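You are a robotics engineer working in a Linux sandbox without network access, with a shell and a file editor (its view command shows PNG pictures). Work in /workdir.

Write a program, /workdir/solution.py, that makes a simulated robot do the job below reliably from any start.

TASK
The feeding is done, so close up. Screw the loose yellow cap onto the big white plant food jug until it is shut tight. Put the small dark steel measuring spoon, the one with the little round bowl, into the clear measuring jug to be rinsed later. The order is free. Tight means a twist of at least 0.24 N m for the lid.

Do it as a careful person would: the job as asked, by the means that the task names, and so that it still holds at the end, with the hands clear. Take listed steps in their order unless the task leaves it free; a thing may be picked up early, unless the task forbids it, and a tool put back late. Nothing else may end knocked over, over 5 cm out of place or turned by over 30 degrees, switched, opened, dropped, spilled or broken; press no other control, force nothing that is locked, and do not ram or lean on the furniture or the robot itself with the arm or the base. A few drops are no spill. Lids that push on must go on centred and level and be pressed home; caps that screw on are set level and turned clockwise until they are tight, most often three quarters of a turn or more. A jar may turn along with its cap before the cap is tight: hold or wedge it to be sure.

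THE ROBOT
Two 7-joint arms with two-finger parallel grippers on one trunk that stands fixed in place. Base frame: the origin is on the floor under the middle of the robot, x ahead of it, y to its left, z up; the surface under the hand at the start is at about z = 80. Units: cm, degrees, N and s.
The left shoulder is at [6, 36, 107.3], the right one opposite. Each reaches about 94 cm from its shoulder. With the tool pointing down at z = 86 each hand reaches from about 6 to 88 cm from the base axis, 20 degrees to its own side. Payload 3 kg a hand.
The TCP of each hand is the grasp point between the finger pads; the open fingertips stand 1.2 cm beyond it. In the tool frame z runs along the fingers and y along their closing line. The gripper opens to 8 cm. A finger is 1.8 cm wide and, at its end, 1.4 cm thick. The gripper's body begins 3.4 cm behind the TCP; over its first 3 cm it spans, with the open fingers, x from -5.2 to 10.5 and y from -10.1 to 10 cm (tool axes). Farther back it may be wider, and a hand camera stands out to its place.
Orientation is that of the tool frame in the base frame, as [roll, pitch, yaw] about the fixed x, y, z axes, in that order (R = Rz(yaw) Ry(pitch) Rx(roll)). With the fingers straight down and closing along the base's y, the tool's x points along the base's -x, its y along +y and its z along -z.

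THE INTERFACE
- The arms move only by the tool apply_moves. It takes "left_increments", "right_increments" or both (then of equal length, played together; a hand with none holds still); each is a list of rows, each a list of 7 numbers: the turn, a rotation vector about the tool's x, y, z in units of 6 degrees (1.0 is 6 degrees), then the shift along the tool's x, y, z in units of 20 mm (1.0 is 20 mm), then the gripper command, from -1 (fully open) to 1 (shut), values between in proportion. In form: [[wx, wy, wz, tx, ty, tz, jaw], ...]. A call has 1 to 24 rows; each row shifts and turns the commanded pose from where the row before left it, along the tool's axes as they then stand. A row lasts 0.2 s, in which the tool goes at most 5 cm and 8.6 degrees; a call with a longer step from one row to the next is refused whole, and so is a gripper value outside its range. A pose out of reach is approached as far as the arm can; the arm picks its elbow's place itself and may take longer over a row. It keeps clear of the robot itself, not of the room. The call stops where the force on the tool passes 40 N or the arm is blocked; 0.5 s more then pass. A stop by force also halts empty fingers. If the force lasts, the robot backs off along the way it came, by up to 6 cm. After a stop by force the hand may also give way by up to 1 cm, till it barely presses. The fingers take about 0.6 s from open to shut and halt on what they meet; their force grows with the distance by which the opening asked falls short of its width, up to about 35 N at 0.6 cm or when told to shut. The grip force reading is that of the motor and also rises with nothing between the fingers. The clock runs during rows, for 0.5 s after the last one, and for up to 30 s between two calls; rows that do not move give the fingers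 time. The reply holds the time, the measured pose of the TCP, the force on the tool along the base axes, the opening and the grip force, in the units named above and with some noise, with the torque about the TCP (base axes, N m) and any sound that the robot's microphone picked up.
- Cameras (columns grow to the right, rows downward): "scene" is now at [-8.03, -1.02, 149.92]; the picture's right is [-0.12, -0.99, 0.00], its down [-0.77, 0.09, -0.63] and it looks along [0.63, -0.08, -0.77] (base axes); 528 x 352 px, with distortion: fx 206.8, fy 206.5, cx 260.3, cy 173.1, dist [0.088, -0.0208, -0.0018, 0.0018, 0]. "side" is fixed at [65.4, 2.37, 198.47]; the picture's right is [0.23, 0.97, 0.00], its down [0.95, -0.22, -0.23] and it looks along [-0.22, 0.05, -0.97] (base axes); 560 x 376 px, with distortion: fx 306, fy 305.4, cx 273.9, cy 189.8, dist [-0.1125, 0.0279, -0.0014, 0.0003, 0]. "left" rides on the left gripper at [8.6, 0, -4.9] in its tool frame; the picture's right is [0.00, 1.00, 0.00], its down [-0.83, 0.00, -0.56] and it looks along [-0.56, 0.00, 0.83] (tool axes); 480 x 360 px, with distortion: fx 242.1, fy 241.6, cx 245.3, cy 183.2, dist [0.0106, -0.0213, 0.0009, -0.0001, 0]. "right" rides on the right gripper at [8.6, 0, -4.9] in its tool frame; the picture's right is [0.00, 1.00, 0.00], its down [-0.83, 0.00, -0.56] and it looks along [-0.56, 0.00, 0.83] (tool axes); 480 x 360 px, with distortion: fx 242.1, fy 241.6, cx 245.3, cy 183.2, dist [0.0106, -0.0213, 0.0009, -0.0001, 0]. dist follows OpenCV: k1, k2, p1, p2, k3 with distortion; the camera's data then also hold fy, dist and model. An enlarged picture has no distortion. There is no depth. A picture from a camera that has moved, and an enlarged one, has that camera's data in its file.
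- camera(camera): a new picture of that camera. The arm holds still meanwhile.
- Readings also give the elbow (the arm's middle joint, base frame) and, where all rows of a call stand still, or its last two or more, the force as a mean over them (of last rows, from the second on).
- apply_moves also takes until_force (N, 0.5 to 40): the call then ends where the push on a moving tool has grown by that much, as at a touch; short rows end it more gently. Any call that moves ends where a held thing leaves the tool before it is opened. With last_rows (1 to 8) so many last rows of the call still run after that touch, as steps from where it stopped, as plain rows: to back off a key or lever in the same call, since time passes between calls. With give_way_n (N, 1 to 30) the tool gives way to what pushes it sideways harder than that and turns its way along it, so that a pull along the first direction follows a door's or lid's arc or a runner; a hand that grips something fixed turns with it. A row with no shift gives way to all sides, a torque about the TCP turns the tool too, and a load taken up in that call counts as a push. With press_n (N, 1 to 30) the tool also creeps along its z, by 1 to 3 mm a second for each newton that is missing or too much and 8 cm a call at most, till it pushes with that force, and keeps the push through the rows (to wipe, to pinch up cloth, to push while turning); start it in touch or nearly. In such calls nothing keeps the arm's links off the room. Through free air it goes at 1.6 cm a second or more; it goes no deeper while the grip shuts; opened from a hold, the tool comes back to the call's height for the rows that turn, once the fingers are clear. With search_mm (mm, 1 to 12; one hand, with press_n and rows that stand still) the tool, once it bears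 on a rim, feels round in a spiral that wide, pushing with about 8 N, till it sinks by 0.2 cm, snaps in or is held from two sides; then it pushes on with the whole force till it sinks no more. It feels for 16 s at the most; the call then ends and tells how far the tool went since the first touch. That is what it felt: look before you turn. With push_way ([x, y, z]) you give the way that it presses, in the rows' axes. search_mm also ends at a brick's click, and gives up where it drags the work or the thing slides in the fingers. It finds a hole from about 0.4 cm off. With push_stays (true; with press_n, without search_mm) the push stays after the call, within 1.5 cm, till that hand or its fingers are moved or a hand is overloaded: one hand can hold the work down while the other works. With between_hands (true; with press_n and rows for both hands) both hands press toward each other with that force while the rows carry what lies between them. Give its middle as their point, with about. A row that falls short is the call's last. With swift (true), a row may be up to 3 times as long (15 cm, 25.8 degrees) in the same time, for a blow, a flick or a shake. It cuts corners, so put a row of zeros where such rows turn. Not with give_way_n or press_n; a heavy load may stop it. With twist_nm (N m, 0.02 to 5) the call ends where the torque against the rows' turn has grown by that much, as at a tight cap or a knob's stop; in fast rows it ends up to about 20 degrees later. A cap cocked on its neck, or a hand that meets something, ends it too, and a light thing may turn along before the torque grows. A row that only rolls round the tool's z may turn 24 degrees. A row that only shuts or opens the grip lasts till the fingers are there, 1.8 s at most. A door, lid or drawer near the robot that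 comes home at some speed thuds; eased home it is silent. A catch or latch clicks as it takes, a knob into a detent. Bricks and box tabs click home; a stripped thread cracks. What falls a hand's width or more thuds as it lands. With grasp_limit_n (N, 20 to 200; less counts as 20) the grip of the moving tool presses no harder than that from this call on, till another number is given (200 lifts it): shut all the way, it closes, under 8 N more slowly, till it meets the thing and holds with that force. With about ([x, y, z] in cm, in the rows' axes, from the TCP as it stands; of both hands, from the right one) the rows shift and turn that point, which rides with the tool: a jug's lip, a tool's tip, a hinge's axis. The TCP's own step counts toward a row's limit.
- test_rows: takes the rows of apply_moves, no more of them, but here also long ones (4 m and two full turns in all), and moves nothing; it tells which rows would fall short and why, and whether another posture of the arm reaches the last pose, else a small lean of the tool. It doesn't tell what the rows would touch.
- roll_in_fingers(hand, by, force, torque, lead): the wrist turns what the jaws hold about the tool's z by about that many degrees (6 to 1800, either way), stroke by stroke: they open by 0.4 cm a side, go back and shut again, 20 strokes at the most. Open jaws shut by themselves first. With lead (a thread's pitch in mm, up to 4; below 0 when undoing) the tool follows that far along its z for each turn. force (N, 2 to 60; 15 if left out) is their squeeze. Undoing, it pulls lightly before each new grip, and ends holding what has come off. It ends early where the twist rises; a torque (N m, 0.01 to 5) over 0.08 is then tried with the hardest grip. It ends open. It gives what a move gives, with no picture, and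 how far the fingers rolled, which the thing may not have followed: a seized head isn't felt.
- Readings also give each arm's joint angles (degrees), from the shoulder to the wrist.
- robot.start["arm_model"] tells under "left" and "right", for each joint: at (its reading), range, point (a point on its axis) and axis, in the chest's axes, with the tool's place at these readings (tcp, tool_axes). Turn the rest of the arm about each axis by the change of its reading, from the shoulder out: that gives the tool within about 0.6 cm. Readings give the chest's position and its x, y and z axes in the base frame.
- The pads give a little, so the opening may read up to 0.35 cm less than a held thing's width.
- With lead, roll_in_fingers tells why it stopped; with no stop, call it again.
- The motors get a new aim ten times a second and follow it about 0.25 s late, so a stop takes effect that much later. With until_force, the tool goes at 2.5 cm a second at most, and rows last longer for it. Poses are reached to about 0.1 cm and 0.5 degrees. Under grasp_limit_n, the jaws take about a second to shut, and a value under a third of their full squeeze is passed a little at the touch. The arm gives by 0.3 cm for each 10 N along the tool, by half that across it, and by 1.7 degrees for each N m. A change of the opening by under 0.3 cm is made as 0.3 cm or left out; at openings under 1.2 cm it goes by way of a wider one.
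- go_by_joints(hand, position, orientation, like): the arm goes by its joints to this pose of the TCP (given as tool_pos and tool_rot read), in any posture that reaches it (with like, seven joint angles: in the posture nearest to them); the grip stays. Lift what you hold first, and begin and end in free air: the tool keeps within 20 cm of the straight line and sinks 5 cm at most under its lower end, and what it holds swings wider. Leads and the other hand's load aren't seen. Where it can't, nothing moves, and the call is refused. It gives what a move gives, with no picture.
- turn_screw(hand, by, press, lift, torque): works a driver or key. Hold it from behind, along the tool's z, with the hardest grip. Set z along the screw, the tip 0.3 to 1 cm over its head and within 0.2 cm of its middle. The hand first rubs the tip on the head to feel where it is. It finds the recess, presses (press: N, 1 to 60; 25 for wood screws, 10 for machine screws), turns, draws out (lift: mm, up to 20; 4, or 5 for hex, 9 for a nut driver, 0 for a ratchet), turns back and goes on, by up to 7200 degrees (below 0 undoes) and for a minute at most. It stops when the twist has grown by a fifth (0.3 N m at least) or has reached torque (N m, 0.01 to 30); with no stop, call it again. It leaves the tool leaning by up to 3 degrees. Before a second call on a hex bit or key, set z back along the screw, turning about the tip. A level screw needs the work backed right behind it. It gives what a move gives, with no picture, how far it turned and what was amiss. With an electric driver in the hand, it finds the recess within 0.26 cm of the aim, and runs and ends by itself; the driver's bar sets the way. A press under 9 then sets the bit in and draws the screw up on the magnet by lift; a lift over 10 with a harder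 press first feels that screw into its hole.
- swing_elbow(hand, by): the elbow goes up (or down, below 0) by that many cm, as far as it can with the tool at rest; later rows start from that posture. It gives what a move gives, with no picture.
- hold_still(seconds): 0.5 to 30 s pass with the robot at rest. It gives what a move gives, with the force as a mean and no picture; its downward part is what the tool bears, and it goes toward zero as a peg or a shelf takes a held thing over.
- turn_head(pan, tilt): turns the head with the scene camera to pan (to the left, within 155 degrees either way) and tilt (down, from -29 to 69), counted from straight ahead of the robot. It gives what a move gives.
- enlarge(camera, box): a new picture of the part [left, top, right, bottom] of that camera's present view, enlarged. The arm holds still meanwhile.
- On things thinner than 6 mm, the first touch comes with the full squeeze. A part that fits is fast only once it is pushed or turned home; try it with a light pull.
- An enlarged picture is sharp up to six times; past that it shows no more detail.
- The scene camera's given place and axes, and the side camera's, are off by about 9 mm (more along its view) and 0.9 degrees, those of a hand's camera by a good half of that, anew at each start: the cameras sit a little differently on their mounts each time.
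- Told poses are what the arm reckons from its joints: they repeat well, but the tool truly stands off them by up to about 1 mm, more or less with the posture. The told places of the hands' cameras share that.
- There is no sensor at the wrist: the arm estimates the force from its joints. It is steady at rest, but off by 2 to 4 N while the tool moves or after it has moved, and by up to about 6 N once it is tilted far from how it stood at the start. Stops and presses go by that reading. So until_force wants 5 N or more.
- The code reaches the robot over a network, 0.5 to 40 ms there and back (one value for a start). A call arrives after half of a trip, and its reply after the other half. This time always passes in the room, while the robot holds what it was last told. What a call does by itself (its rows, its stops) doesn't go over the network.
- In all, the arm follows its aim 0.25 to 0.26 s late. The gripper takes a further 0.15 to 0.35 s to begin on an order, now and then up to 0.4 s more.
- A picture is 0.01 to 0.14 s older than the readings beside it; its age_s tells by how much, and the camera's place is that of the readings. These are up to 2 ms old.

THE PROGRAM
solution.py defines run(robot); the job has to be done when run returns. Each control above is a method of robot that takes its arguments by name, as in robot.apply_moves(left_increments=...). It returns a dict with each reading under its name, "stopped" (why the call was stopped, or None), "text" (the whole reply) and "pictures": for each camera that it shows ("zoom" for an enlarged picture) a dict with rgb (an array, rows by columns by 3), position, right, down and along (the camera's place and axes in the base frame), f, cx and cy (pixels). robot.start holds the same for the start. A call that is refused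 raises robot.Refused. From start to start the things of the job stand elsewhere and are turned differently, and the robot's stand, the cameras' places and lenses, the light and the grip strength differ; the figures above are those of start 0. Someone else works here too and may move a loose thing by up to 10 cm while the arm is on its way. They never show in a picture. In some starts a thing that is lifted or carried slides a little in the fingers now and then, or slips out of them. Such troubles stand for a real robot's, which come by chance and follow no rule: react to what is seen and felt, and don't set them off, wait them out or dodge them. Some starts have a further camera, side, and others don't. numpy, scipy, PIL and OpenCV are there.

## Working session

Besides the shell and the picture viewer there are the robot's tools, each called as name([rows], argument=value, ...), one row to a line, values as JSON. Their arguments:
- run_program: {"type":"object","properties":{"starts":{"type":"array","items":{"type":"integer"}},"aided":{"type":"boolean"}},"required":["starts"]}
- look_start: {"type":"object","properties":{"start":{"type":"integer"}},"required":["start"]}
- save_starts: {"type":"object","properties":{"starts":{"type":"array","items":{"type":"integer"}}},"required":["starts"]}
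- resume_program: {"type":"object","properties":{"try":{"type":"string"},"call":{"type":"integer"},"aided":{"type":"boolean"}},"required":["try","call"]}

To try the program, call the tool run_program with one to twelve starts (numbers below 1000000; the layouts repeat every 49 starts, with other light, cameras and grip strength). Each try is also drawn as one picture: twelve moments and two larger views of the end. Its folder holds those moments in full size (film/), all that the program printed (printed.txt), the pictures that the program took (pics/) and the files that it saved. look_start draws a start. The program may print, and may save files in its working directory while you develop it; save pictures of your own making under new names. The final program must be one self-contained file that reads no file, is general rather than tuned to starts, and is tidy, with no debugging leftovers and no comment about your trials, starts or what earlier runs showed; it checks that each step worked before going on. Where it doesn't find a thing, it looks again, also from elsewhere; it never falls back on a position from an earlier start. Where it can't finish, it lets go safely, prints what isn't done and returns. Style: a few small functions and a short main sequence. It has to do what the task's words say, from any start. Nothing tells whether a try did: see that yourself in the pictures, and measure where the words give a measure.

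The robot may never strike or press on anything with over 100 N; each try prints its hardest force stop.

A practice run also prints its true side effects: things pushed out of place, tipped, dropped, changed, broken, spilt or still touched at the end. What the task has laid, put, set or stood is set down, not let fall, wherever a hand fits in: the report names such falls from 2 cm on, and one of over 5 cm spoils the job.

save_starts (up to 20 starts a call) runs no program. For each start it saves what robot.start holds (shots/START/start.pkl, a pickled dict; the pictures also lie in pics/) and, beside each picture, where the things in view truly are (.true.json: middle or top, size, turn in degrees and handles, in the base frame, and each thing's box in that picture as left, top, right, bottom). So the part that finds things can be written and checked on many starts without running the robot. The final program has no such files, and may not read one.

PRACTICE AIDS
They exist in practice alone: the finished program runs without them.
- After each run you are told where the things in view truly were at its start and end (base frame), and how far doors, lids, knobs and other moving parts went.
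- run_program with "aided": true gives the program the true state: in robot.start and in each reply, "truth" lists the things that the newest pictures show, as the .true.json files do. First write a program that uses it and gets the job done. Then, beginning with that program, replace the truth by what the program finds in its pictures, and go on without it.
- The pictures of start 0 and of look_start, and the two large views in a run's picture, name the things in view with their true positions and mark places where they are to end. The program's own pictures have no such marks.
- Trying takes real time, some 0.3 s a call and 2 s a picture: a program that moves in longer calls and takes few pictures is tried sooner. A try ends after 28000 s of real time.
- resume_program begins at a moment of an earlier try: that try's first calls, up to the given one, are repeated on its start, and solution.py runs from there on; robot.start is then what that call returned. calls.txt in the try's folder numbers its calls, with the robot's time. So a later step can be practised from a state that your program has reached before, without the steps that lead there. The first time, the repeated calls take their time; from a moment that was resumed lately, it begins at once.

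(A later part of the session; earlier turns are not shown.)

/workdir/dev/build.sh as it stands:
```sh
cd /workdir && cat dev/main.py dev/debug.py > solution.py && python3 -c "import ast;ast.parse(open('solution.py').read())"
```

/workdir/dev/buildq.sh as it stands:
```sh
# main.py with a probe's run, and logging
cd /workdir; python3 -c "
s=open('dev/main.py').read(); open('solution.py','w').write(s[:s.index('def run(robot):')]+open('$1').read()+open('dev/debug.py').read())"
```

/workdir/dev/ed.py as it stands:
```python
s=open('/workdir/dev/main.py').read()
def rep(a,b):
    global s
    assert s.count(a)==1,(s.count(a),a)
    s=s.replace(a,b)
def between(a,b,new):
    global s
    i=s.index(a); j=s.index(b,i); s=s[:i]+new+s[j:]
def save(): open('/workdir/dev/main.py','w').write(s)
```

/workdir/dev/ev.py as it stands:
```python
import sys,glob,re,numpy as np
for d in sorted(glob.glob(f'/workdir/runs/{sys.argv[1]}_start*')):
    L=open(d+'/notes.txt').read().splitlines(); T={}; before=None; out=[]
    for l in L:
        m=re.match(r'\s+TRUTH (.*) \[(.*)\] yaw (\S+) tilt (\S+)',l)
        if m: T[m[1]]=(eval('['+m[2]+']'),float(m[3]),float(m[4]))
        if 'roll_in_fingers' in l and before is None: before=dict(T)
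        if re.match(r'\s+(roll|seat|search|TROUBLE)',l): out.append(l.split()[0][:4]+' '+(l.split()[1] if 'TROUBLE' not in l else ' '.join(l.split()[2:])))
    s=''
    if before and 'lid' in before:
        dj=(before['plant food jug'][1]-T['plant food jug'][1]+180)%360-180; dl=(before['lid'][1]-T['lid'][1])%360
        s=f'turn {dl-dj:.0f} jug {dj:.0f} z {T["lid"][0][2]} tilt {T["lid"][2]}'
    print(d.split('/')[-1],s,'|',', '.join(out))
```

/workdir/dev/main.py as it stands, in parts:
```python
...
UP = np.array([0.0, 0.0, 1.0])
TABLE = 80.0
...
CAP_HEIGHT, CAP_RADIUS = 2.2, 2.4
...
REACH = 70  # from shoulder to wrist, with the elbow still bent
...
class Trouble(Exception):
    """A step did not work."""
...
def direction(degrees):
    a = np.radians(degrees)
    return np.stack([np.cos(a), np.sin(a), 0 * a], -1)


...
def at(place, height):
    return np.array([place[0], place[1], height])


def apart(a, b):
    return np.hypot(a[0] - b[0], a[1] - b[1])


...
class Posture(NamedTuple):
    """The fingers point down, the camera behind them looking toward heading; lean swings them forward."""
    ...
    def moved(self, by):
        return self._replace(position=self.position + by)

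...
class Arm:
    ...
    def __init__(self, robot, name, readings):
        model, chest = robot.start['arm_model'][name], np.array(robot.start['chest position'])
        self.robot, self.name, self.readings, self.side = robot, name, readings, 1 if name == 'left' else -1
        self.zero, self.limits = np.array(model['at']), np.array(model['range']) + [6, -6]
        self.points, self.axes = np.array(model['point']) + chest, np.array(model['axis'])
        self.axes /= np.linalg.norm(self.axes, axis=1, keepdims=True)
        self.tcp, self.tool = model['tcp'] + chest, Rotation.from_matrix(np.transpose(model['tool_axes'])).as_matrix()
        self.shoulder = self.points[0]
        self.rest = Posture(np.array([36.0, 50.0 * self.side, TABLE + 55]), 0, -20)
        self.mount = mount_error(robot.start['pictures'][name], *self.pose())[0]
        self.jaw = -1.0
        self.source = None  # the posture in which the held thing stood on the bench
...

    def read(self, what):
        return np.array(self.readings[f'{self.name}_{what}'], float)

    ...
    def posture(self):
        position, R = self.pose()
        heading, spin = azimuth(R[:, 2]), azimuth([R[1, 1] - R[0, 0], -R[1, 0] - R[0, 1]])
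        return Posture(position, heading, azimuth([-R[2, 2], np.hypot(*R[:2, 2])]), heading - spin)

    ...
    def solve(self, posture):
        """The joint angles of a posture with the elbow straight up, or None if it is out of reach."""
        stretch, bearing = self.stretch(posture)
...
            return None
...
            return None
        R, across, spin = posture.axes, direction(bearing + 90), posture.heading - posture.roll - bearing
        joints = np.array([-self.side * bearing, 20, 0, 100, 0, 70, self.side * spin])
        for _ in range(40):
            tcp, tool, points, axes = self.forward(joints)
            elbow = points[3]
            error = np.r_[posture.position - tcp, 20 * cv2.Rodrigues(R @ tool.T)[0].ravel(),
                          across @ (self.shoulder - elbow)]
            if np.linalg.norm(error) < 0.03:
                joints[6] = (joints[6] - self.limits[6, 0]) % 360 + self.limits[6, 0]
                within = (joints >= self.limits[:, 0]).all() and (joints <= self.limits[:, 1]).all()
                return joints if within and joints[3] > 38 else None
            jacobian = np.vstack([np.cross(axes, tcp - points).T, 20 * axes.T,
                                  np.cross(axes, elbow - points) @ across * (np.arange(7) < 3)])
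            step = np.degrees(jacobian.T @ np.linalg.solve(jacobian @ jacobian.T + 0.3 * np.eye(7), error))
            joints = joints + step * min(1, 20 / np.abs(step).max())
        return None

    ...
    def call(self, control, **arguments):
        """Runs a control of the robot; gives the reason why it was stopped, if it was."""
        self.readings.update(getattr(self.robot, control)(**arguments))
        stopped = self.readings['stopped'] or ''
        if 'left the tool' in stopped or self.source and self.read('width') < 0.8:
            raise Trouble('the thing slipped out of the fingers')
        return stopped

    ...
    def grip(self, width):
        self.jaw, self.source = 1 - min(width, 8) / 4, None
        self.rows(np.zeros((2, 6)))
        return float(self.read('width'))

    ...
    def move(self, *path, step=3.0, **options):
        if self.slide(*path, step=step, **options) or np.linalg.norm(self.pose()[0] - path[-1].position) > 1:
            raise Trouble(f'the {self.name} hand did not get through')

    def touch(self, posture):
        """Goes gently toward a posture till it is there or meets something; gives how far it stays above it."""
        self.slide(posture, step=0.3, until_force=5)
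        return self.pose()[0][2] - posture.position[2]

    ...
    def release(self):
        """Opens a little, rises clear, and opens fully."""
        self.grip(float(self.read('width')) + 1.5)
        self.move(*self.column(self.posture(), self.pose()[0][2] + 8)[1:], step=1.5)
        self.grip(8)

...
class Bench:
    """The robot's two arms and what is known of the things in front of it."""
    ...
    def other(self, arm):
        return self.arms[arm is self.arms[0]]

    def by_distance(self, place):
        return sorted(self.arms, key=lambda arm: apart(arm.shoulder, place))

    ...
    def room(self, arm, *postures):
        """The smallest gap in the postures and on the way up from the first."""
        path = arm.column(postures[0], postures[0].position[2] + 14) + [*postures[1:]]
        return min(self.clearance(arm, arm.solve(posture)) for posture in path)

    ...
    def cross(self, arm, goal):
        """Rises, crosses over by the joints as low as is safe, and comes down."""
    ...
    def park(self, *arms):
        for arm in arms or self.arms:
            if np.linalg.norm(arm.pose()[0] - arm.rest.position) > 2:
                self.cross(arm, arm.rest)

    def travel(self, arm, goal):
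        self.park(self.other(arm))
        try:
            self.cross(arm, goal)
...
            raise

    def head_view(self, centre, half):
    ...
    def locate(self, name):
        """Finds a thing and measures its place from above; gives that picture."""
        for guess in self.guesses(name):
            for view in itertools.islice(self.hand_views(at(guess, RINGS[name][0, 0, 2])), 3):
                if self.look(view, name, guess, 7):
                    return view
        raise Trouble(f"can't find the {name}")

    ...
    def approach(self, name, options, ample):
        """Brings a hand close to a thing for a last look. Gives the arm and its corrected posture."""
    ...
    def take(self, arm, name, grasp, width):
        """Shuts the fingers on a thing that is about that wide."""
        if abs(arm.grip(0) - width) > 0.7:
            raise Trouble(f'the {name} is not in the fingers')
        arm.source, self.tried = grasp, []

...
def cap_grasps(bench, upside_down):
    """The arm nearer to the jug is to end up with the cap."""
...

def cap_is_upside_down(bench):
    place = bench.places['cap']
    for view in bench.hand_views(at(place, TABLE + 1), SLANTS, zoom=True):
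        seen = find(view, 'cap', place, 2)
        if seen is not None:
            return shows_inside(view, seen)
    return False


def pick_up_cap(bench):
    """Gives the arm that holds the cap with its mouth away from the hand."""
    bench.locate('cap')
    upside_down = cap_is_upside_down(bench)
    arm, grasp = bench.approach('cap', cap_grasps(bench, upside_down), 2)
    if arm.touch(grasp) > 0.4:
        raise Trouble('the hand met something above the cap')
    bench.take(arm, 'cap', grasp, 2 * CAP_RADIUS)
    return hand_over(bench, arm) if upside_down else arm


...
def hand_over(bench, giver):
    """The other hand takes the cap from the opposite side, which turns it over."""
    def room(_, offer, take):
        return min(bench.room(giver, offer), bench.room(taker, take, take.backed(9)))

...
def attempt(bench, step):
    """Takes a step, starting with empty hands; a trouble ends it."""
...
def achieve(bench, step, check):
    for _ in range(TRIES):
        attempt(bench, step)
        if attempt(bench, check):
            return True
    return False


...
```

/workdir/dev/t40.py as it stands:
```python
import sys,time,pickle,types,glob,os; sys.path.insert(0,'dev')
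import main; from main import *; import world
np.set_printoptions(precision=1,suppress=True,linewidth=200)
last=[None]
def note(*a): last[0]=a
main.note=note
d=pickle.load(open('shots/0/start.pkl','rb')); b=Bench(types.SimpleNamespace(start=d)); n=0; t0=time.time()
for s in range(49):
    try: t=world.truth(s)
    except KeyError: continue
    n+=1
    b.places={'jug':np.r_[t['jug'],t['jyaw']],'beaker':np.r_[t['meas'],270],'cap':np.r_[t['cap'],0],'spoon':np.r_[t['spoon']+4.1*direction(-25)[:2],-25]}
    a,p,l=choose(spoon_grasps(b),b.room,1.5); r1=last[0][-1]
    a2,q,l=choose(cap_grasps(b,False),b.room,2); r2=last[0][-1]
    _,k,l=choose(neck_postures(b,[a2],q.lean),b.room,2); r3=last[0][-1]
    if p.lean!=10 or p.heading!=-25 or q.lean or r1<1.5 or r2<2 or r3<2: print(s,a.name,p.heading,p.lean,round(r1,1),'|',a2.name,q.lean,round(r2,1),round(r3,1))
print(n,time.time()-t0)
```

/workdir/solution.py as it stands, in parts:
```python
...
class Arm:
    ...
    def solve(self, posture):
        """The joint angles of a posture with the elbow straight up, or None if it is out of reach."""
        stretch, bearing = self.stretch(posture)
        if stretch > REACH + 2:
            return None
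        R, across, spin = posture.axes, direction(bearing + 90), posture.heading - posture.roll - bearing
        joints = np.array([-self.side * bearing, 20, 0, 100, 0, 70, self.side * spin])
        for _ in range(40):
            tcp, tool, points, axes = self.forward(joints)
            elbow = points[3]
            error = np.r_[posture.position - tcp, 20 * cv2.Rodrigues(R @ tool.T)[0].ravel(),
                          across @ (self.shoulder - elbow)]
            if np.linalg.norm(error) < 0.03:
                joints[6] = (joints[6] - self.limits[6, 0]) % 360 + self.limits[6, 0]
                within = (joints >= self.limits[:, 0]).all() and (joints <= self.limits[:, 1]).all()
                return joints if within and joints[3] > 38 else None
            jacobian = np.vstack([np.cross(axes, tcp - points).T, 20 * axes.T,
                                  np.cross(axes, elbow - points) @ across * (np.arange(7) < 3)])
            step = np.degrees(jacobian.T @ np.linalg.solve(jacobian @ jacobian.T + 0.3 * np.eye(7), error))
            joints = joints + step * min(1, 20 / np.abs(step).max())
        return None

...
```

```bash
cd /workdir/dev; grep -n "barred\|refused" main.py; python3 - <<'E'
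from ed import *
if 'self.refused' not in open('main.py').read():
    rep('''        if stretch > REACH + 2:
            return None
''','''        if stretch > REACH + 2 or apart(posture.position, self.shoulder) < 14:
            return None
        if any(map(posture.resembles, self.refused)):
            return None
''')
    rep('''        self.source = None  # the posture in which the held thing stood on the bench
''','''        self.source = None  # the posture in which the held thing stood on the bench
        self.refused = []  # postures to which the robot found no way
''')
    rep('''        self.park(self.other(arm))
        self.cross(arm, goal)
''','''        self.park(self.other(arm))
        try:
            self.cross(arm, goal)
        except self.robot.Refused:
            arm.refused.append(goal)
            raise
''')
    save()
E
grep -n "refused" main.py
```

```text
310:        self.refused = []  # postures to which the robot found no way
347:        if any(map(posture.resembles, self.refused)):
538:            arm.refused.append(goal)
```

```bash
cd /workdir; sh dev/build.sh; echo ok
```

```text
ok
```

run_program(starts=[1000,1012,1013,1014,1015,1016,1017,1018,1019,1020,1021,1022], aided=true)

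```text
start 1000: the program ran to its end; ended at 223 s after 103 calls; force stops 0; side effects: none; picture: runs/040_start1000/film.png
truly, at the start (base frame, cm): plant food jug middle [47.6, -12.0, 93.4], turned 78.0 degrees; measuring spoon middle [76.0, 10.6, 80.4], turned -25.0 degrees; measuring jug middle [57.1, 26.5, 87.3], turned -90.0 degrees
truly, at the end (base frame, cm): plant food jug middle [47.6, -12.0, 93.4], turned 76.0 degrees; measuring spoon middle [57.0, 28.8, 84.4], turned -66.0 degrees; measuring jug middle [57.1, 26.5, 87.3], turned -90.0 degrees; grow bag rim middle [37.9, 63.6, 99.3]
put_spoon_in_beaker: the thing slipped out of the fingers

start 1012: the program ran to its end; ended at 184 s after 82 calls; force stops 0; side effects: none; picture: runs/040_start1012/film.png
truly, at the start (base frame, cm): plant food jug middle [33.7, -20.0, 93.4], turned 112.0 degrees; measuring spoon middle [76.0, 0.6, 80.4], turned -25.0 degrees; measuring jug middle [57.1, 16.5, 87.3], turned -90.0 degrees
truly, at the end (base frame, cm): plant food jug middle [33.7, -20.0, 93.4], turned 112.0 degrees; measuring spoon middle [56.6, 19.7, 85.1], turned -65.0 degrees; measuring jug middle [57.1, 16.6, 87.3], turned -90.0 degrees; grow bag rim middle [37.9, 53.6, 99.3]; lid middle [33.7, -20.0, 106.1], turned -18.0 degrees

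start 1013: the program ran to its end; ended at 179 s after 81 calls; force stops 0; side effects: none; picture: runs/040_start1013/film.png
truly, at the start (base frame, cm): plant food jug middle [26.9, -17.6, 93.4], turned -130.0 degrees; measuring spoon middle [76.0, 5.6, 80.4], turned -25.0 degrees; measuring jug middle [57.1, 21.5, 87.3], turned -90.0 degrees
truly, at the end (base frame, cm): plant food jug middle [26.9, -17.6, 93.4], turned -132.0 degrees; measuring spoon middle [56.6, 24.7, 85.1], turned -65.0 degrees; measuring jug middle [57.1, 21.6, 87.3], turned -90.0 degrees; grow bag rim middle [37.9, 58.6, 99.3]; lid middle [26.9, -17.6, 106.1], turned -10.0 degrees

start 1014: the program ran to its end; ended at 177 s after 80 calls; force stops 0; side effects: none; picture: runs/040_start1014/film.png
truly, at the start (base frame, cm): plant food jug middle [34.0, -1.4, 93.4], turned -155.0 degrees; measuring spoon middle [76.0, 10.6, 80.4], turned -25.0 degrees; measuring jug middle [57.1, 26.5, 87.3], turned -90.0 degrees; sack top middle [95.4, -19.5, 113.2]; pouch top middle [76.9, -5.8, 92.7]; grow bag rim middle [37.9, 63.6, 99.3]
truly, at the end (base frame, cm): plant food jug middle [34.0, -1.4, 93.4], turned -158.0 degrees; measuring spoon middle [56.4, 29.6, 85.1], turned -67.0 degrees; measuring jug middle [57.1, 26.5, 87.3], turned -90.0 degrees; grow bag rim middle [37.9, 63.6, 99.3]

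start 1015: the program ran to its end; ended at 191 s after 82 calls; force stops 0; side effects: none; picture: runs/040_start1015/film.png
truly, at the start (base frame, cm): plant food jug middle [48.2, -12.9, 93.4], turned -74.0 degrees; measuring spoon middle [81.0, 0.6, 80.4], turned -25.0 degrees; measuring jug middle [62.1, 16.5, 87.3], turned -90.0 degrees
truly, at the end (base frame, cm): plant food jug middle [48.2, -12.9, 93.4], turned -77.0 degrees; measuring spoon middle [62.2, 19.9, 84.9], turned -84.0 degrees; measuring jug middle [62.1, 16.5, 87.3], turned -90.0 degrees; grow bag rim middle [42.9, 53.6, 99.3]

start 1016: the program ran to its end; ended at 185 s after 81 calls; force stops 0; side effects: none; picture: runs/040_start1016/film.png
truly, at the start (base frame, cm): plant food jug middle [22.9, -1.4, 93.4], turned -85.0 degrees; measuring spoon middle [76.0, 5.6, 80.4], turned -25.0 degrees; measuring jug middle [57.1, 21.5, 87.3], turned -90.0 degrees; grow bag rim middle [37.9, 58.6, 99.3]
truly, at the end (base frame, cm): plant food jug middle [22.8, -1.4, 93.4], turned -88.0 degrees; measuring spoon middle [56.6, 24.6, 85.0], turned -67.0 degrees; measuring jug middle [57.1, 21.6, 87.3], turned -90.0 degrees; grow bag rim middle [37.9, 58.6, 99.3]

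start 1017: the program ran to its end; ended at 184 s after 80 calls; force stops 0; side effects: none; picture: runs/040_start1017/film.png
truly, at the start (base frame, cm): plant food jug middle [54.1, -17.9, 93.4], turned 113.0 degrees; measuring spoon middle [81.0, 5.6, 80.4], turned -25.0 degrees; measuring jug middle [62.1, 21.5, 87.3], turned -90.0 degrees
truly, at the end (base frame, cm): plant food jug middle [54.1, -17.9, 93.4], turned 112.0 degrees; measuring spoon middle [62.3, 24.8, 84.9], turned -83.0 degrees; measuring jug middle [62.1, 21.5, 87.3], turned -90.0 degrees; grow bag rim middle [42.9, 58.6, 99.3]

start 1018: the program ran to its end; ended at 182 s after 81 calls; force stops 0; side effects: none; picture: runs/040_start1018/film.png
truly, at the start (base frame, cm): plant food jug middle [33.2, -14.6, 93.4], turned 100.0 degrees; measuring spoon middle [76.0, 10.6, 80.4], turned -25.0 degrees; measuring jug middle [57.1, 26.5, 87.3], turned -90.0 degrees
truly, at the end (base frame, cm): plant food jug middle [33.2, -14.6, 93.4], turned 99.0 degrees; measuring spoon middle [56.5, 29.6, 85.1], turned -67.0 degrees; measuring jug middle [57.1, 26.5, 87.3], turned -90.0 degrees; grow bag rim middle [37.9, 63.6, 99.3]

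start 1019: the program ran to its end; ended at 187 s after 82 calls; force stops 0; side effects: none; picture: runs/040_start1019/film.png
truly, at the start (base frame, cm): plant food jug middle [37.1, -20.2, 93.4], turned -45.0 degrees; measuring spoon middle [76.0, 0.6, 80.4], turned -25.0 degrees; measuring jug middle [57.1, 16.5, 87.3], turned -90.0 degrees
truly, at the end (base frame, cm): plant food jug middle [37.0, -20.2, 93.4], turned -46.0 degrees; measuring spoon middle [56.5, 19.6, 85.1], turned -67.0 degrees; measuring jug middle [57.1, 16.5, 87.3], turned -90.0 degrees; grow bag rim middle [37.9, 53.6, 99.3]; lid middle [37.0, -20.2, 106.1], turned -21.0 degrees

start 1020: the program ran to its end; ended at 194 s after 81 calls; force stops 0; side effects: none; picture: runs/040_start1020/film.png
truly, at the start (base frame, cm): plant food jug middle [46.9, -4.5, 93.4], turned 72.0 degrees; measuring spoon middle [76.0, 5.6, 80.4], turned -25.0 degrees; measuring jug middle [57.1, 21.5, 87.3], turned -90.0 degrees; sack top middle [95.4, -24.5, 113.2]; pouch top middle [76.9, -10.7, 92.7]; grow bag rim middle [37.9, 58.6, 99.3]
truly, at the end (base frame, cm): plant food jug middle [46.9, -4.5, 93.4], turned 71.0 degrees; measuring spoon middle [57.0, 24.0, 84.5], turned -64.0 degrees; measuring jug middle [57.1, 21.5, 87.3], turned -90.0 degrees; grow bag rim middle [37.9, 58.6, 99.3]

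start 1021: the program ran to its end; ended at 186 s after 82 calls; force stops 0; side effects: none; picture: runs/040_start1021/film.png
truly, at the start (base frame, cm): plant food jug middle [28.7, -19.7, 93.4], turned 123.0 degrees; measuring spoon middle [76.0, -4.4, 80.4], turned -25.0 degrees; measuring jug middle [57.1, 11.5, 87.3], turned -90.0 degrees
truly, at the end (base frame, cm): plant food jug middle [28.7, -19.7, 93.4], turned 118.0 degrees; measuring spoon middle [56.7, 14.7, 85.1], turned -64.0 degrees; measuring jug middle [57.1, 11.5, 87.3], turned -90.0 degrees; grow bag rim middle [37.9, 48.6, 99.3]; lid middle [28.7, -19.7, 106.0], turned -26.0 degrees

start 1022: the program ran to its end; ended at 321 s after 179 calls; force stops 0; side effects: none; picture: runs/040_start1022/film.png
truly, at the start (base frame, cm): plant food jug middle [55.4, -20.1, 93.4], turned -83.0 degrees; measuring spoon middle [86.0, 5.6, 80.4], turned -25.0 degrees; measuring jug middle [67.1, 21.5, 87.3], turned -90.0 degrees
truly, at the end (base frame, cm): plant food jug middle [55.4, -20.1, 93.4], turned -83.0 degrees; measuring spoon middle [67.3, 24.9, 84.9], turned -84.0 degrees; measuring jug middle [67.1, 21.6, 87.3], turned -90.0 degrees; grow bag rim middle [47.9, 58.6, 99.3]
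put_spoon_in_beaker: the thing slipped out of the fingers
close_jug: the thing slipped out of the fingers
close_jug: there is no room for the arm
close_jug: there is no room for the arm
close_jug: there is no room for the arm
close_jug: there is no room for the arm
close_jug: there is no room for the arm
close_jug: there is no room for the arm
close_jug: there is no room for the arm
close_jug: there is no room for the arm
close_jug: there is no room for the arm
Not done: the cap is not screwed tight on the plant food jug.
```

```bash
cd /workdir; python3 dev/ev.py 040 | cut -c1-170; grep -n "TRUTH\|TROUBLE\|choose\|inside\|find cap" runs/040_start1022/notes.txt | cut -c1-170 | sed -n 8,50p; python3 - <<'E'
import pickle
st,L=pickle.load(open('/workdir/runs/040_start1022/log.pkl','rb'))
print([(n,who[:28]) for n,who,*_ in L][18:34])
E
```

```text
040_start1000 turn 271 jug 2 z 106.0 tilt 0.0 | TROU the thing slipped out of the fingers, seat 1.64, sear 0.13, roll 232.00
040_start1012 turn 267 jug 0 z 106.1 tilt 0.0 | seat 1.59, sear 0.05, roll 256.00
040_start1013 turn 265 jug 2 z 106.1 tilt 0.0 | seat 1.67, sear 0.13, roll 256.00
040_start1014 turn 267 jug 3 z 106.1 tilt 0.0 | seat 0.10, roll 246.00
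040_start1015 turn 267 jug 3 z 106.1 tilt 0.0 | seat 1.66, sear 0.10, roll 232.00
040_start1016 turn 266 jug 3 z 106.1 tilt 0.0 | seat 1.72, sear 0.18, roll 256.00
040_start1017 turn 283 jug 0 z 106.1 tilt 0.0 | seat 0.28, roll 232.00
040_start1018 turn 266 jug 0 z 106.1 tilt 0.0 | seat 1.69, sear 0.14, roll 256.00
040_start1019 turn 265 jug 0 z 106.1 tilt 0.0 | seat 1.71, sear 0.17, roll 256.00
040_start1020 turn 267 jug 0 z 106.1 tilt 0.0 | seat 1.72, sear 0.18, roll 231.00
040_start1021 turn 270 jug 5 z 106.0 tilt 0.0 | seat -0.08, roll 256.00
040_start1022  | TROU the thing slipped out of the fingers, TROU the thing slipped out of the fingers, TROU there is no room for the arm, TROU there is no room for the ar
43:    TRUTH measuring spoon [85.1, 6.0, 80.4] yaw -27.0 tilt 10
44:    TROUBLE put_spoon_in_beaker the thing slipped out of the fingers
65:    choose left [81.28  7.97 81.45] 332.38 10.00 0.00 room 1.49
75:    choose left [66.96 25.22 99.5 ] -86.10 -48.00 0.00 room 3.70
77:    TRUTH measuring spoon [84.2, 6.3, 105.0] yaw -27.0 tilt 10
79:    TRUTH measuring spoon [67.5, 17.0, 106.7] yaw -85.0 tilt 24
83:    TRUTH measuring spoon [67.3, 24.3, 91.7] yaw -85.0 tilt 48
85:    TRUTH measuring spoon [67.3, 25.0, 84.9] yaw -84.0 tilt 43
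105:    find cap [47.63 10.18  0.  ] 0.61 ERR [-2.37  0.18] yaw -90.0
108:    find cap [49.78  9.77  0.  ] 0.52 ERR [-0.22 -0.23] yaw -90.0
112:    find cap [49.84  9.95  0.  ] 0.58 ERR [-0.16 -0.05] yaw -90.0
113:    inside 0.02
114:    choose right [49.78  9.77 81.6 ] 46.27 0.00 0.00 room 5.50
119:    find cap [49.95  9.92  0.  ] 0.60 ERR [-0.05 -0.08] yaw -90.0
122:    choose right [ 55.46 -20.1  110.8 ] 17.82 0.00 0.00 room 2.30
124:    TRUTH lid [53.2, -8.6, 83.6] yaw 94.0 tilt 171
125:    TROUBLE close_jug the thing slipped out of the fingers
127:    TRUTH lid [53.1, -8.7, 81.1] yaw 96.0 tilt 180
141:    find cap [46.48  9.83  0.  ] 0.00 ERR [-6.62 18.53] yaw 96.0
144:    find cap [46.04  8.43  0.  ] 0.00 ERR [-7.06 17.13] yaw 96.0
147:    find cap [43.61 10.94  0.  ] 0.00 ERR [-9.49 19.64] yaw 96.0
152:    find cap [51.03 -8.63  0.  ] 0.48 ERR [-2.07  0.07] yaw 96.0
155:    find cap [53.4  -8.74  0.  ] 0.44 ERR [ 0.3  -0.04] yaw 96.0
159:    find cap [53.37 -8.73  0.  ] 0.51 ERR [ 0.27 -0.03] yaw 96.0
160:    inside 0.38
161:    TROUBLE close_jug there is no room for the arm
171:    find cap [53.39 -8.8   0.  ] 0.43 ERR [ 0.29 -0.1 ] yaw 96.0
175:    find cap [53.38 -8.72  0.  ] 0.54 ERR [ 0.28 -0.02] yaw 96.0
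176:    inside 0.43
177:    TROUBLE close_jug there is no room for the arm
187:    find cap [53.42 -8.83  0.  ] 0.43 ERR [ 0.32 -0.13] yaw 96.0
191:    find cap [53.35 -8.74  0.  ] 0.52 ERR [ 0.25 -0.04] yaw 96.0
192:    inside 0.43
193:    TROUBLE close_jug there is no room for the arm
203:    find cap [53.37 -8.8   0.  ] 0.42 ERR [ 0.27 -0.1 ] yaw 96.0
207:    find cap [53.35 -8.73  0.  ] 0.52 ERR [ 0.25 -0.03] yaw 96.0
208:    inside 0.45
209:    TROUBLE close_jug there is no room for the arm
219:    find cap [53.35 -8.76  0.  ] 0.42 ERR [ 0.25 -0.06] yaw 96.0
223:    find cap [53.33 -8.74  0.  ] 0.52 ERR [ 0.23 -0.04] yaw 96.0
224:    inside 0.40
225:    TROUBLE close_jug there is no room for the arm
235:    find cap [53.41 -8.82  0.  ] 0.42 ERR [ 0.31 -0.12] yaw 96.0
[(66, 'view<hand_views<cap_is_on_ju'), (69, 'head_view<lookouts<guesses<l'), (70, 'head_view<lookouts<guesses<l'), (72, 'view<hand_views<locate<pick_'), (74, 'view<hand_views<cap_is_upsid'), (75, 'view<hand_views<cap_is_upsid'), (79, 'view<approach<pick_up_cap<cl'), (88, 'view<hand_views<locate<cap_i'), (90, 'view<hand_views<cap_is_on_ju'), (93, 'view<hand_views<locate<pick_'), (95, 'view<hand_views<locate<pick_'), (97, 'view<hand_views<locate<pick_'), (100, 'head_view<lookouts<guesses<l'), (101, 'head_view<lookouts<guesses<l'), (103, 'view<hand_views<locate<pick_'), (105, 'view<hand_views<cap_is_upsid')]
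```

View /workdir/runs/040_start1022/film.png

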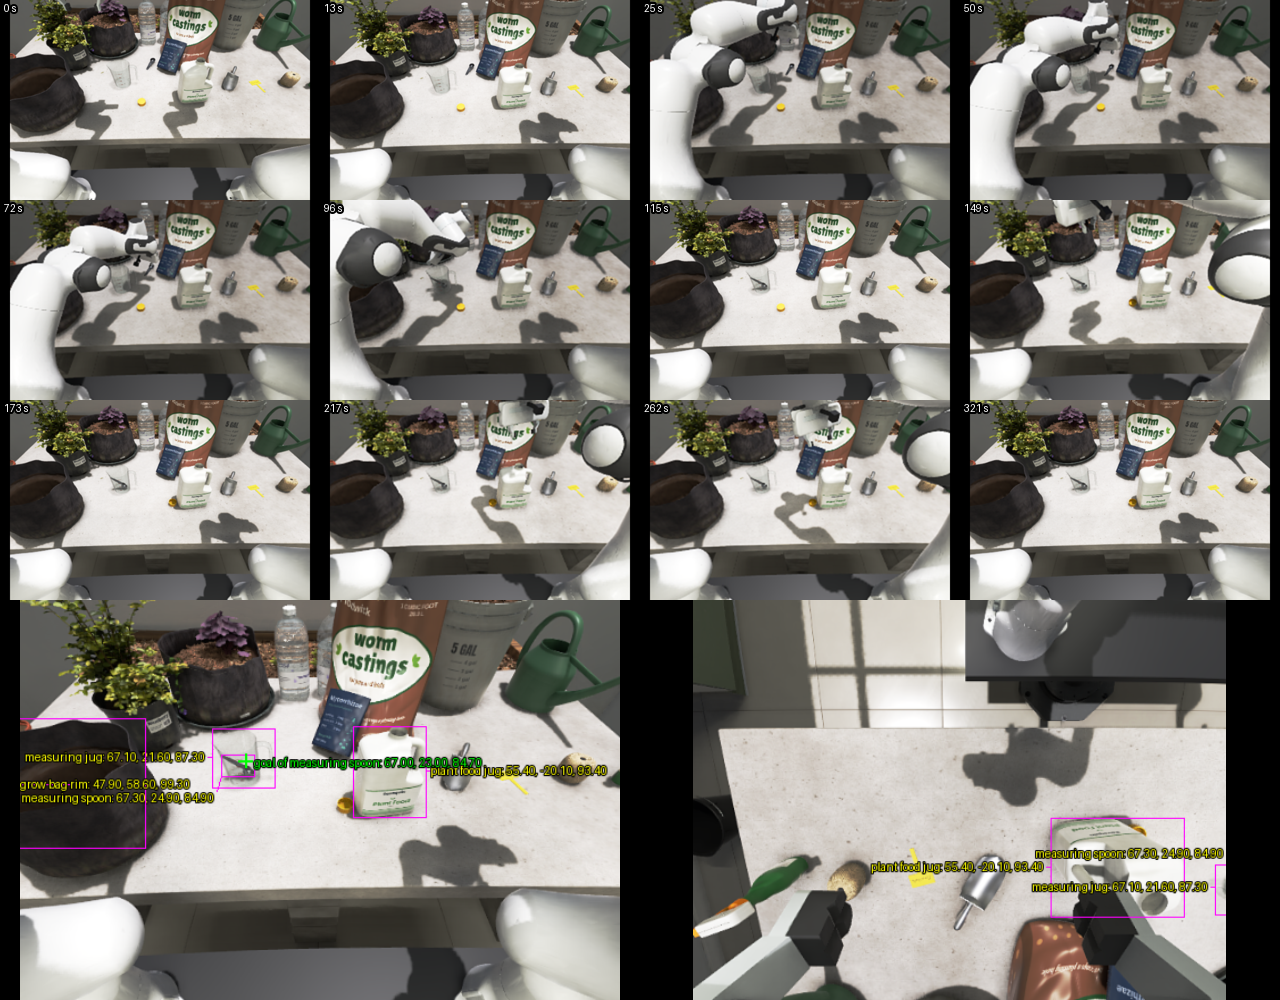

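```bash
cd /workdir; python3 - <<'E'
import glob,re
n=0;ns=0
for f in sorted(glob.glob('runs/0*/notes.txt')):
    r=f.split('/')[1]
    if r[:3] in ('031','032','033','038','039'): continue
    L=open(f).read().splitlines(); n+=1; hit=False
    for i,l in enumerate(L):
        if 'left the tool' in l or ('TROUBLE' in l and 'slipped' in l and not any('left the tool' in x for x in L[max(0,i-4):i])):
            j=i
            while not re.match(r'\d+ ',L[j]): j-=1
            m=re.match(r'\d+ (\S+) (\S+) t=\S+ \S+ (\[.*?\])',L[j])
            tr=[x.strip()[6:] for x in L[j+1:j+9] if 'TRUTH' in x]
            print(r,m[1][:5],m[3],'->',tr[-1] if tr else ''); hit=True
    ns+=hit
print(n,ns)
E
cat dev/probe3.py
```

```text
016_start7 apply [72.76, 12.14, 87.53] -> measuring spoon [74.6, 11.5, 80.4] yaw -26.0 tilt 10
017_start59 apply [39.89, 9.98, 88.67] -> lid [33.5, 5.6, 81.2] yaw -31.0 tilt 180
017_start64 apply [77.84, 12.04, 84.98] -> 
017_start64 apply [77.38, 12.29, 85.85] -> measuring spoon [80.1, 11.0, 80.4] yaw -24.0 tilt 10
024_start64 go_by [44.9, 15.09, 118.02] -> lid [36.7, 18.5, 81.1] yaw -122.0 tilt 179
024_start66 apply [72.72, 2.09, 89.88] -> measuring spoon [75.0, 0.9, 80.4] yaw -27.0 tilt 10
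030_start199 apply [72.45, 12.17, 89.15] -> measuring spoon [75.6, 10.8, 80.4] yaw -25.0 tilt 10
030_start208 apply [39.96, 9.99, 97.59] -> lid [39.9, 9.9, 81.1] yaw -118.0 tilt 1
030_start211 apply [77.48, 12.22, 89.85] -> measuring spoon [80.2, 10.8, 80.4] yaw -24.0 tilt 10
034_start249 apply [72.67, -12.92, 89.8] -> measuring spoon [75.0, -13.8, 80.4] yaw -18.0 tilt 10
037_start1000 apply [72.47, 12.4, 96.67] -> measuring spoon [72.4, 13.0, 80.4] yaw -16.0 tilt 10
040_start1000 apply [72.59, 12.48, 99.47] -> measuring spoon [72.5, 13.8, 80.4] yaw -44.0 tilt 10
040_start1022 apply [82.61, 7.06, 90.48] -> measuring spoon [85.1, 6.0, 80.4] yaw -27.0 tilt 10
040_start1022 apply [50.03, 9.97, 118.03] -> lid [53.1, -8.7, 81.1] yaw 96.0 tilt 180
122 12
TRIES = 4
_go = Arm.go
_DROPS = {}


def _dropping(self, posture):
    kind = 'cap' if self.read('width') > 3 else 'spoon'
    if self.source and kind not in _DROPS and kind in _KINDS:
        _DROPS[kind] = f = min(_RNG.uniform(0.1, 1.15), 1)
        a, b = self.read('joint angles'), self.solve(posture)
        j = a + f * (b - a)
        p, R = self.forward(j)[:2]
        self.call('go_by_joints', hand=self.name, position=p.tolist(), orientation=Rotation.from_matrix(R).as_euler('xyz', degrees=True).tolist(), like=j.tolist())
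        note('TROUBLE', 'test drop', kind, f)
        jaw, source = self.jaw, self.source
        self.grip(float(self.read('width')) + 0.6)
        self.grip(0)
        self.source = source
        raise Trouble('dropped')
    _go(self, posture)


Arm.go = _dropping
_KINDS = 'cap', 'spoon'


def run(robot):
    global _RNG
    _RNG = np.random.default_rng(int(robot.start['pictures']['scene']['rgb'].sum()))
    bench = Bench(robot)
    if not achieve(bench, put_spoon_in_beaker, spoon_is_in_beaker):
        print('Not done: the spoon is not in the measuring jug.')
    if not achieve(bench, close_jug, jug_is_shut):
        print('Not done: the cap is not screwed tight on the plant food jug.')
    attempt(bench, Bench.park)
```

```bash
cd /workdir; python3 - <<'E'
import glob,re
for f in sorted(glob.glob('runs/03[12]*/notes.txt')):
    L=open(f).read().splitlines()
    for i,l in enumerate(L):
        if 'test drop' in l:
            k='lid' if 'cap' in l else 'measuring spoon'
            tr=[x.strip()[6:] for x in L[i:i+25] if 'TRUTH '+k in x]
            jug=[x.strip()[21:] for x in L[:i] if 'TRUTH plant' in x]
            print(f.split('/')[1],l.split()[-1],tr[-1] if tr else '', '| jug',jug[-1] if k=='lid' else '')
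E
python3 dev/t40.py
```

```text
031_start213 0.46 measuring spoon [77.4, 1.2, 80.4] yaw 133.0 tilt 10 | jug 
031_start213 0.87  | jug [44.6, -22.7, 93.4] yaw -174.0 tilt 0
031_start215 0.67 measuring spoon [70.2, 20.2, 80.4] yaw -59.0 tilt 10 | jug 
031_start215 0.31 lid [47.2, 7.2, 81.1] yaw -107.0 tilt 0 | jug [49.7, -10.7, 93.4] yaw 121.0 tilt 0
031_start216 0.24 measuring spoon [83.9, 15.2, 80.4] yaw 153.0 tilt 10 | jug 
031_start216 0.27 lid [44.7, 2.4, 81.2] yaw -101.0 tilt 1 | jug [47.6, -12.0, 93.4] yaw 78.0 tilt 0
031_start217 0.63 measuring spoon [67.4, 9.1, 80.4] yaw -22.0 tilt 10 | jug 
031_start217 0.69  | jug [44.8, -14.4, 93.4] yaw 152.0 tilt 0
031_start218 0.24 measuring spoon [72.1, 29.8, 80.9] yaw 7.0 tilt 180 | jug 
031_start218 0.23 lid [30.0, 13.5, 81.2] yaw -121.0 tilt 1 | jug [27.6, -7.2, 93.4] yaw 135.0 tilt 0
031_start219 0.68 measuring spoon [66.6, 20.8, 80.4] yaw -78.0 tilt 10 | jug 
031_start220 0.90 measuring spoon [61.5, 10.8, 80.4] yaw -69.0 tilt 10 | jug 
031_start220 0.59 lid [41.0, -11.5, 81.1] yaw -116.0 tilt 0 | jug [37.9, -23.6, 93.4] yaw 33.0 tilt 0
031_start221 0.54 measuring spoon [66.5, 12.5, 80.4] yaw -39.0 tilt 10 | jug 
031_start221 0.49 lid [39.1, -1.7, 81.1] yaw -101.0 tilt 0 | jug [34.5, -13.9, 93.4] yaw 107.0 tilt 0
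031_start222 1 measuring spoon [59.6, 8.8, 80.4] yaw 98.0 tilt 10 | jug 
031_start222 0.25 lid [38.8, 5.4, 81.1] yaw -88.0 tilt 0 | jug [31.8, -8.0, 93.4] yaw -93.0 tilt 0
031_start223 0.33 measuring spoon [69.7, 7.7, 80.4] yaw 27.0 tilt 10 | jug 
031_start223 0.18 lid [41.2, 3.6, 81.1] yaw -96.0 tilt 0 | jug [37.8, -22.8, 93.4] yaw -93.0 tilt 0
031_start224 0.64 measuring spoon [63.6, 12.4, 80.4] yaw -23.0 tilt 10 | jug 
031_start224 0.20 lid [41.9, 6.0, 81.1] yaw -94.0 tilt 0 | jug [45.5, -10.0, 93.4] yaw 22.0 tilt 0
031_start226 0.34 measuring spoon [81.1, 21.2, 81.0] yaw -114.0 tilt 180 | jug 
031_start226 0.59  | jug [31.5, -24.6, 93.4] yaw -33.0 tilt 0Traceback (most recent call last):
  File "/workdir/dev/t40.py", line 15, in <module>
    _,k,l=choose(neck_postures(b,[a2],q.lean),b.room,2); r3=last[0][-1]
    ^^^^^
ValueError: not enough values to unpack (expected 3, got 2)
```

```bash
cd /workdir; sed -i 's/_,k,l=choose(neck/_,k=choose(neck/' dev/t40.py; python3 dev/t40.py; for s in 213 217 226; do grep -n -A14 "test drop cap" runs/031_start$s/notes.txt | cut -c1-110 | grep -v "^[0-9]*-[0-9]* \(apply\|go_by\)" | head -8; grep "TRUTH lid" runs/031_start$s/notes.txt | tail -2; done
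```

```text
0 left -25.0 10 2.1 | left -35 2.5 2.3
4 right -25.0 0 3.6 | left 20 1.4 2.3
6 left -25.0 10 2.1 | left 10 2.3 2.3
7 left -25.0 10 2.1 | left 10 2.7 2.3
8 right -25.0 0 3.1 | left 20 2.1 2.3
18 left -25.0 10 1.7 | left 20 2.1 2.3
29 left -25.0 10 2.1 | left 10 2.6 2.3
36 left -25.0 10 2.1 | right 20 3.2 2.3
40 left -25.0 0 1.9 | right 0 2.2 2.3
46 right -25.0 0 1.2 | left 20 2.2 2.3
48 right -25.0 -6 2.0 | right 10 2.5 2.3
49 21.450170278549194
154:    TROUBLE test drop cap 0.87
157-    TROUBLE close_jug dropped
163-108 camera view<hand_views<locate<cap_is_on_jug<close_jug
164-    find neck [ 44.5 -22.8   0. ] 0.53 ERR [-0.1 -0.1] yaw -174.0
166-110 camera view<hand_views<cap_is_on_jug<close_jug<attempt
167-    find neck [ 44.79 -22.74   0.  ] 0.53 ERR [ 0.19 -0.04] yaw -174.0
168-    find jug [ 44.64 -22.77   4.  ] 0 ERR [ 0.04 -0.07] yaw -174.0
    TRUTH lid [39.9, 5.0, 117.4] yaw -90.0 tilt 0
    TRUTH lid [45.1, -19.2, 117.6] yaw -117.0 tilt 0
166:    TROUBLE test drop cap 0.69
169-    TROUBLE close_jug dropped
176-117 camera view<hand_views<locate<cap_is_on_jug<close_jug
177-    find neck [ 44.66 -14.44   0.  ] 0.53 ERR [-0.14 -0.04] yaw 152.0
179-119 camera view<hand_views<cap_is_on_jug<close_jug<attempt
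180-    find neck [ 44.82 -14.25   0.  ] 0.58 ERR [0.02 0.15] yaw 152.0
    TRUTH lid [47.6, 6.8, 81.9] yaw 93.0 tilt 0
    TRUTH lid [48.7, 6.3, 81.1] yaw 93.0 tilt 0
153:    TROUBLE test drop cap 0.59
156-    TROUBLE close_jug dropped
162-107 camera view<hand_views<locate<cap_is_on_jug<close_jug
163-    find neck [ 31.34 -24.84   0.  ] 0.56 ERR [-0.16 -0.24] yaw -33.0
165-109 camera view<hand_views<cap_is_on_jug<close_jug<attempt
166-    find neck [ 31.93 -24.39   0.  ] 0.62 ERR [0.43 0.21] yaw -33.0
167-    find jug [ 31.63 -24.62 144.  ] 0 ERR [ 0.13 -0.02] yaw -33.0
    TRUTH lid [39.9, 10.0, 117.4] yaw -90.0 tilt 0
    TRUTH lid [37.9, -12.6, 120.5] yaw -108.0 tilt 3
```

```bash
cd /workdir/dev; python3 - <<'E'
from ed import *
if 'slide_cap_clear' not in open('main.py').read():
    rep('''def cap_is_upside_down(bench):
''','''def edge_grasps(bench):
    """Shallow grasps, off the cap's middle toward the side to which the hand leans."""
    top = at(bench.places['cap'], TABLE + CAP_HEIGHT)
    for lean, arm, heading in itertools.product((26, -58), bench.by_distance(top), range(0, 360, 15)):
        grasp = Posture(top - 0.8 * np.sign(lean) * direction(heading), heading, lean)
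        yield arm, grasp, grasp.moved(7 * UP)


def slide_cap_clear(bench):
    """Draws the cap away from a jug that leaves no room for a proper grasp."""
    arm, grasp = grip_cap(bench, edge_grasps(bench), 1.5)
    away = -7 * np.sign(grasp.lean) * direction(grasp.heading)
    arm.move(grasp.moved(away + 0.1 * UP), step=0.5, until_force=10)
    bench.places['cap'] = bench.places['cap'] + away
    arm.release()


def cap_is_upside_down(bench):
''')
    rep('''def edge_grasps(bench):
''','''def grip_cap(bench, grasps, ample):
    arm, grasp = bench.approach('cap', grasps, ample)
    if arm.touch(grasp) > 0.4:
        raise Trouble('the hand met something above the cap')
    bench.take(arm, 'cap', grasp, 2 * CAP_RADIUS)
    return arm, grasp


def edge_grasps(bench):
''')
    between('''    upside_down = cap_is_upside_down(bench)
''','''    return hand_over(bench, arm) if''','''    if not any(bench.room(*option) > 1 for option in cap_grasps(bench, False)):
        slide_cap_clear(bench)
        bench.locate('cap')
    upside_down = cap_is_upside_down(bench)
    arm, _ = grip_cap(bench, cap_grasps(bench, upside_down), 2)
''')
    save()
E
cat > probe7.py <<'E'
def run(robot):
    import pickle
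    robot.start = pickle.load(open('/workdir/runs/' + open('/workdir/dev/resume.txt').read().strip() + '/log.pkl', 'rb'))[0]
    bench = Bench(robot)
    bench.arms[0].call('hold_still', seconds=0.5)
    for arm in bench.arms: arm.grip(8)
    bench.locate('beaker')
    if not achieve(bench, close_jug, jug_is_shut):
        print('Not done: the cap is not screwed tight on the plant food jug.')
    attempt(bench, Bench.park)
TRIES = 3
E
echo 040_start1022 > resume.txt; sh buildq.sh dev/probe7.py; sed -n 120,130p ../runs/040_start1022/notes.txt | cut -c1-120; sed -n 80,86p ../runs/040_start1022/calls.txt
```

```text
80 apply_moves slide<touch t=139.2 right [49.97, 9.92, 81.65] [180.0, 0.0, -133.7] w=7.99 F=[1.6, 0.5, 0.0] T=[-0.18, 0.
81 apply_moves grip<take<pick_up_cap t=141.0 right [49.96, 9.93, 81.66] [180.0, 0.0, -133.7] w=4.7 F=[1.6, 0.6, 0.1] T=[
    choose right [ 55.46 -20.1  110.8 ] 17.82 0.00 0.00 room 2.30
82 apply_moves slide<move t=144.8 right [50.03, 9.97, 118.03] [180.0, 0.0, -133.7] w=3.7 F=[-0.4, 0.6, 1.4] T=[-0.18, 0.
    TRUTH lid [53.2, -8.6, 83.6] yaw 94.0 tilt 171
    TROUBLE close_jug the thing slipped out of the fingers
83 apply_moves grip<let_go<attempt t=145.7 right [50.03, 9.97, 118.03] [180.0, 0.0, -133.7] w=0.0 F=[-0.7, 0.5, 1.2] T=[
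    TRUTH lid [53.1, -8.7, 81.1] yaw 96.0 tilt 180
84 apply_moves grip<release<let_go t=147.0 right [50.03, 9.97, 118.02] [180.0, 0.0, -133.7] w=1.52 F=[-0.7, 0.5, 1.2] T=
85 apply_moves slide<move t=148.7 right [50.02, 9.98, 126.03] [180.0, 0.0, -133.7] w=1.52 F=[0.4, 0.5, 0.5] T=[-0.33, 0.
86 apply_moves grip<release<let_go t=150.2 right [50.01, 9.98, 126.03] [180.0, 0.0, -133.7] w=7.99 F=[0.3, 0.5, 0.6] T=[
80 139.2 s apply_moves
81 141.0 s apply_moves
82 144.8 s apply_moves
83 145.7 s apply_moves
84 147.0 s apply_moves
85 148.7 s apply_moves
86 150.2 s apply_moves
```

resume_program(try="040_start1022", call=86, aided=true)

```text
start 1022: the program ran to its end; ended at 346 s after 77 calls; force stops 0; side effects: none; picture: runs/041_start1022/film.png
truly, at the start (base frame, cm): plant food jug middle [55.4, -20.1, 93.4], turned -83.0 degrees; measuring spoon middle [86.0, 5.6, 80.4], turned -25.0 degrees; measuring jug middle [67.1, 21.5, 87.3], turned -90.0 degrees
truly, at the end (base frame, cm): plant food jug middle [55.4, -20.1, 93.4], turned -85.0 degrees; measuring spoon middle [67.3, 24.9, 84.9], turned -84.0 degrees; measuring jug middle [67.1, 21.6, 87.3], turned -90.0 degrees; grow bag rim middle [47.9, 58.6, 99.3]
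```

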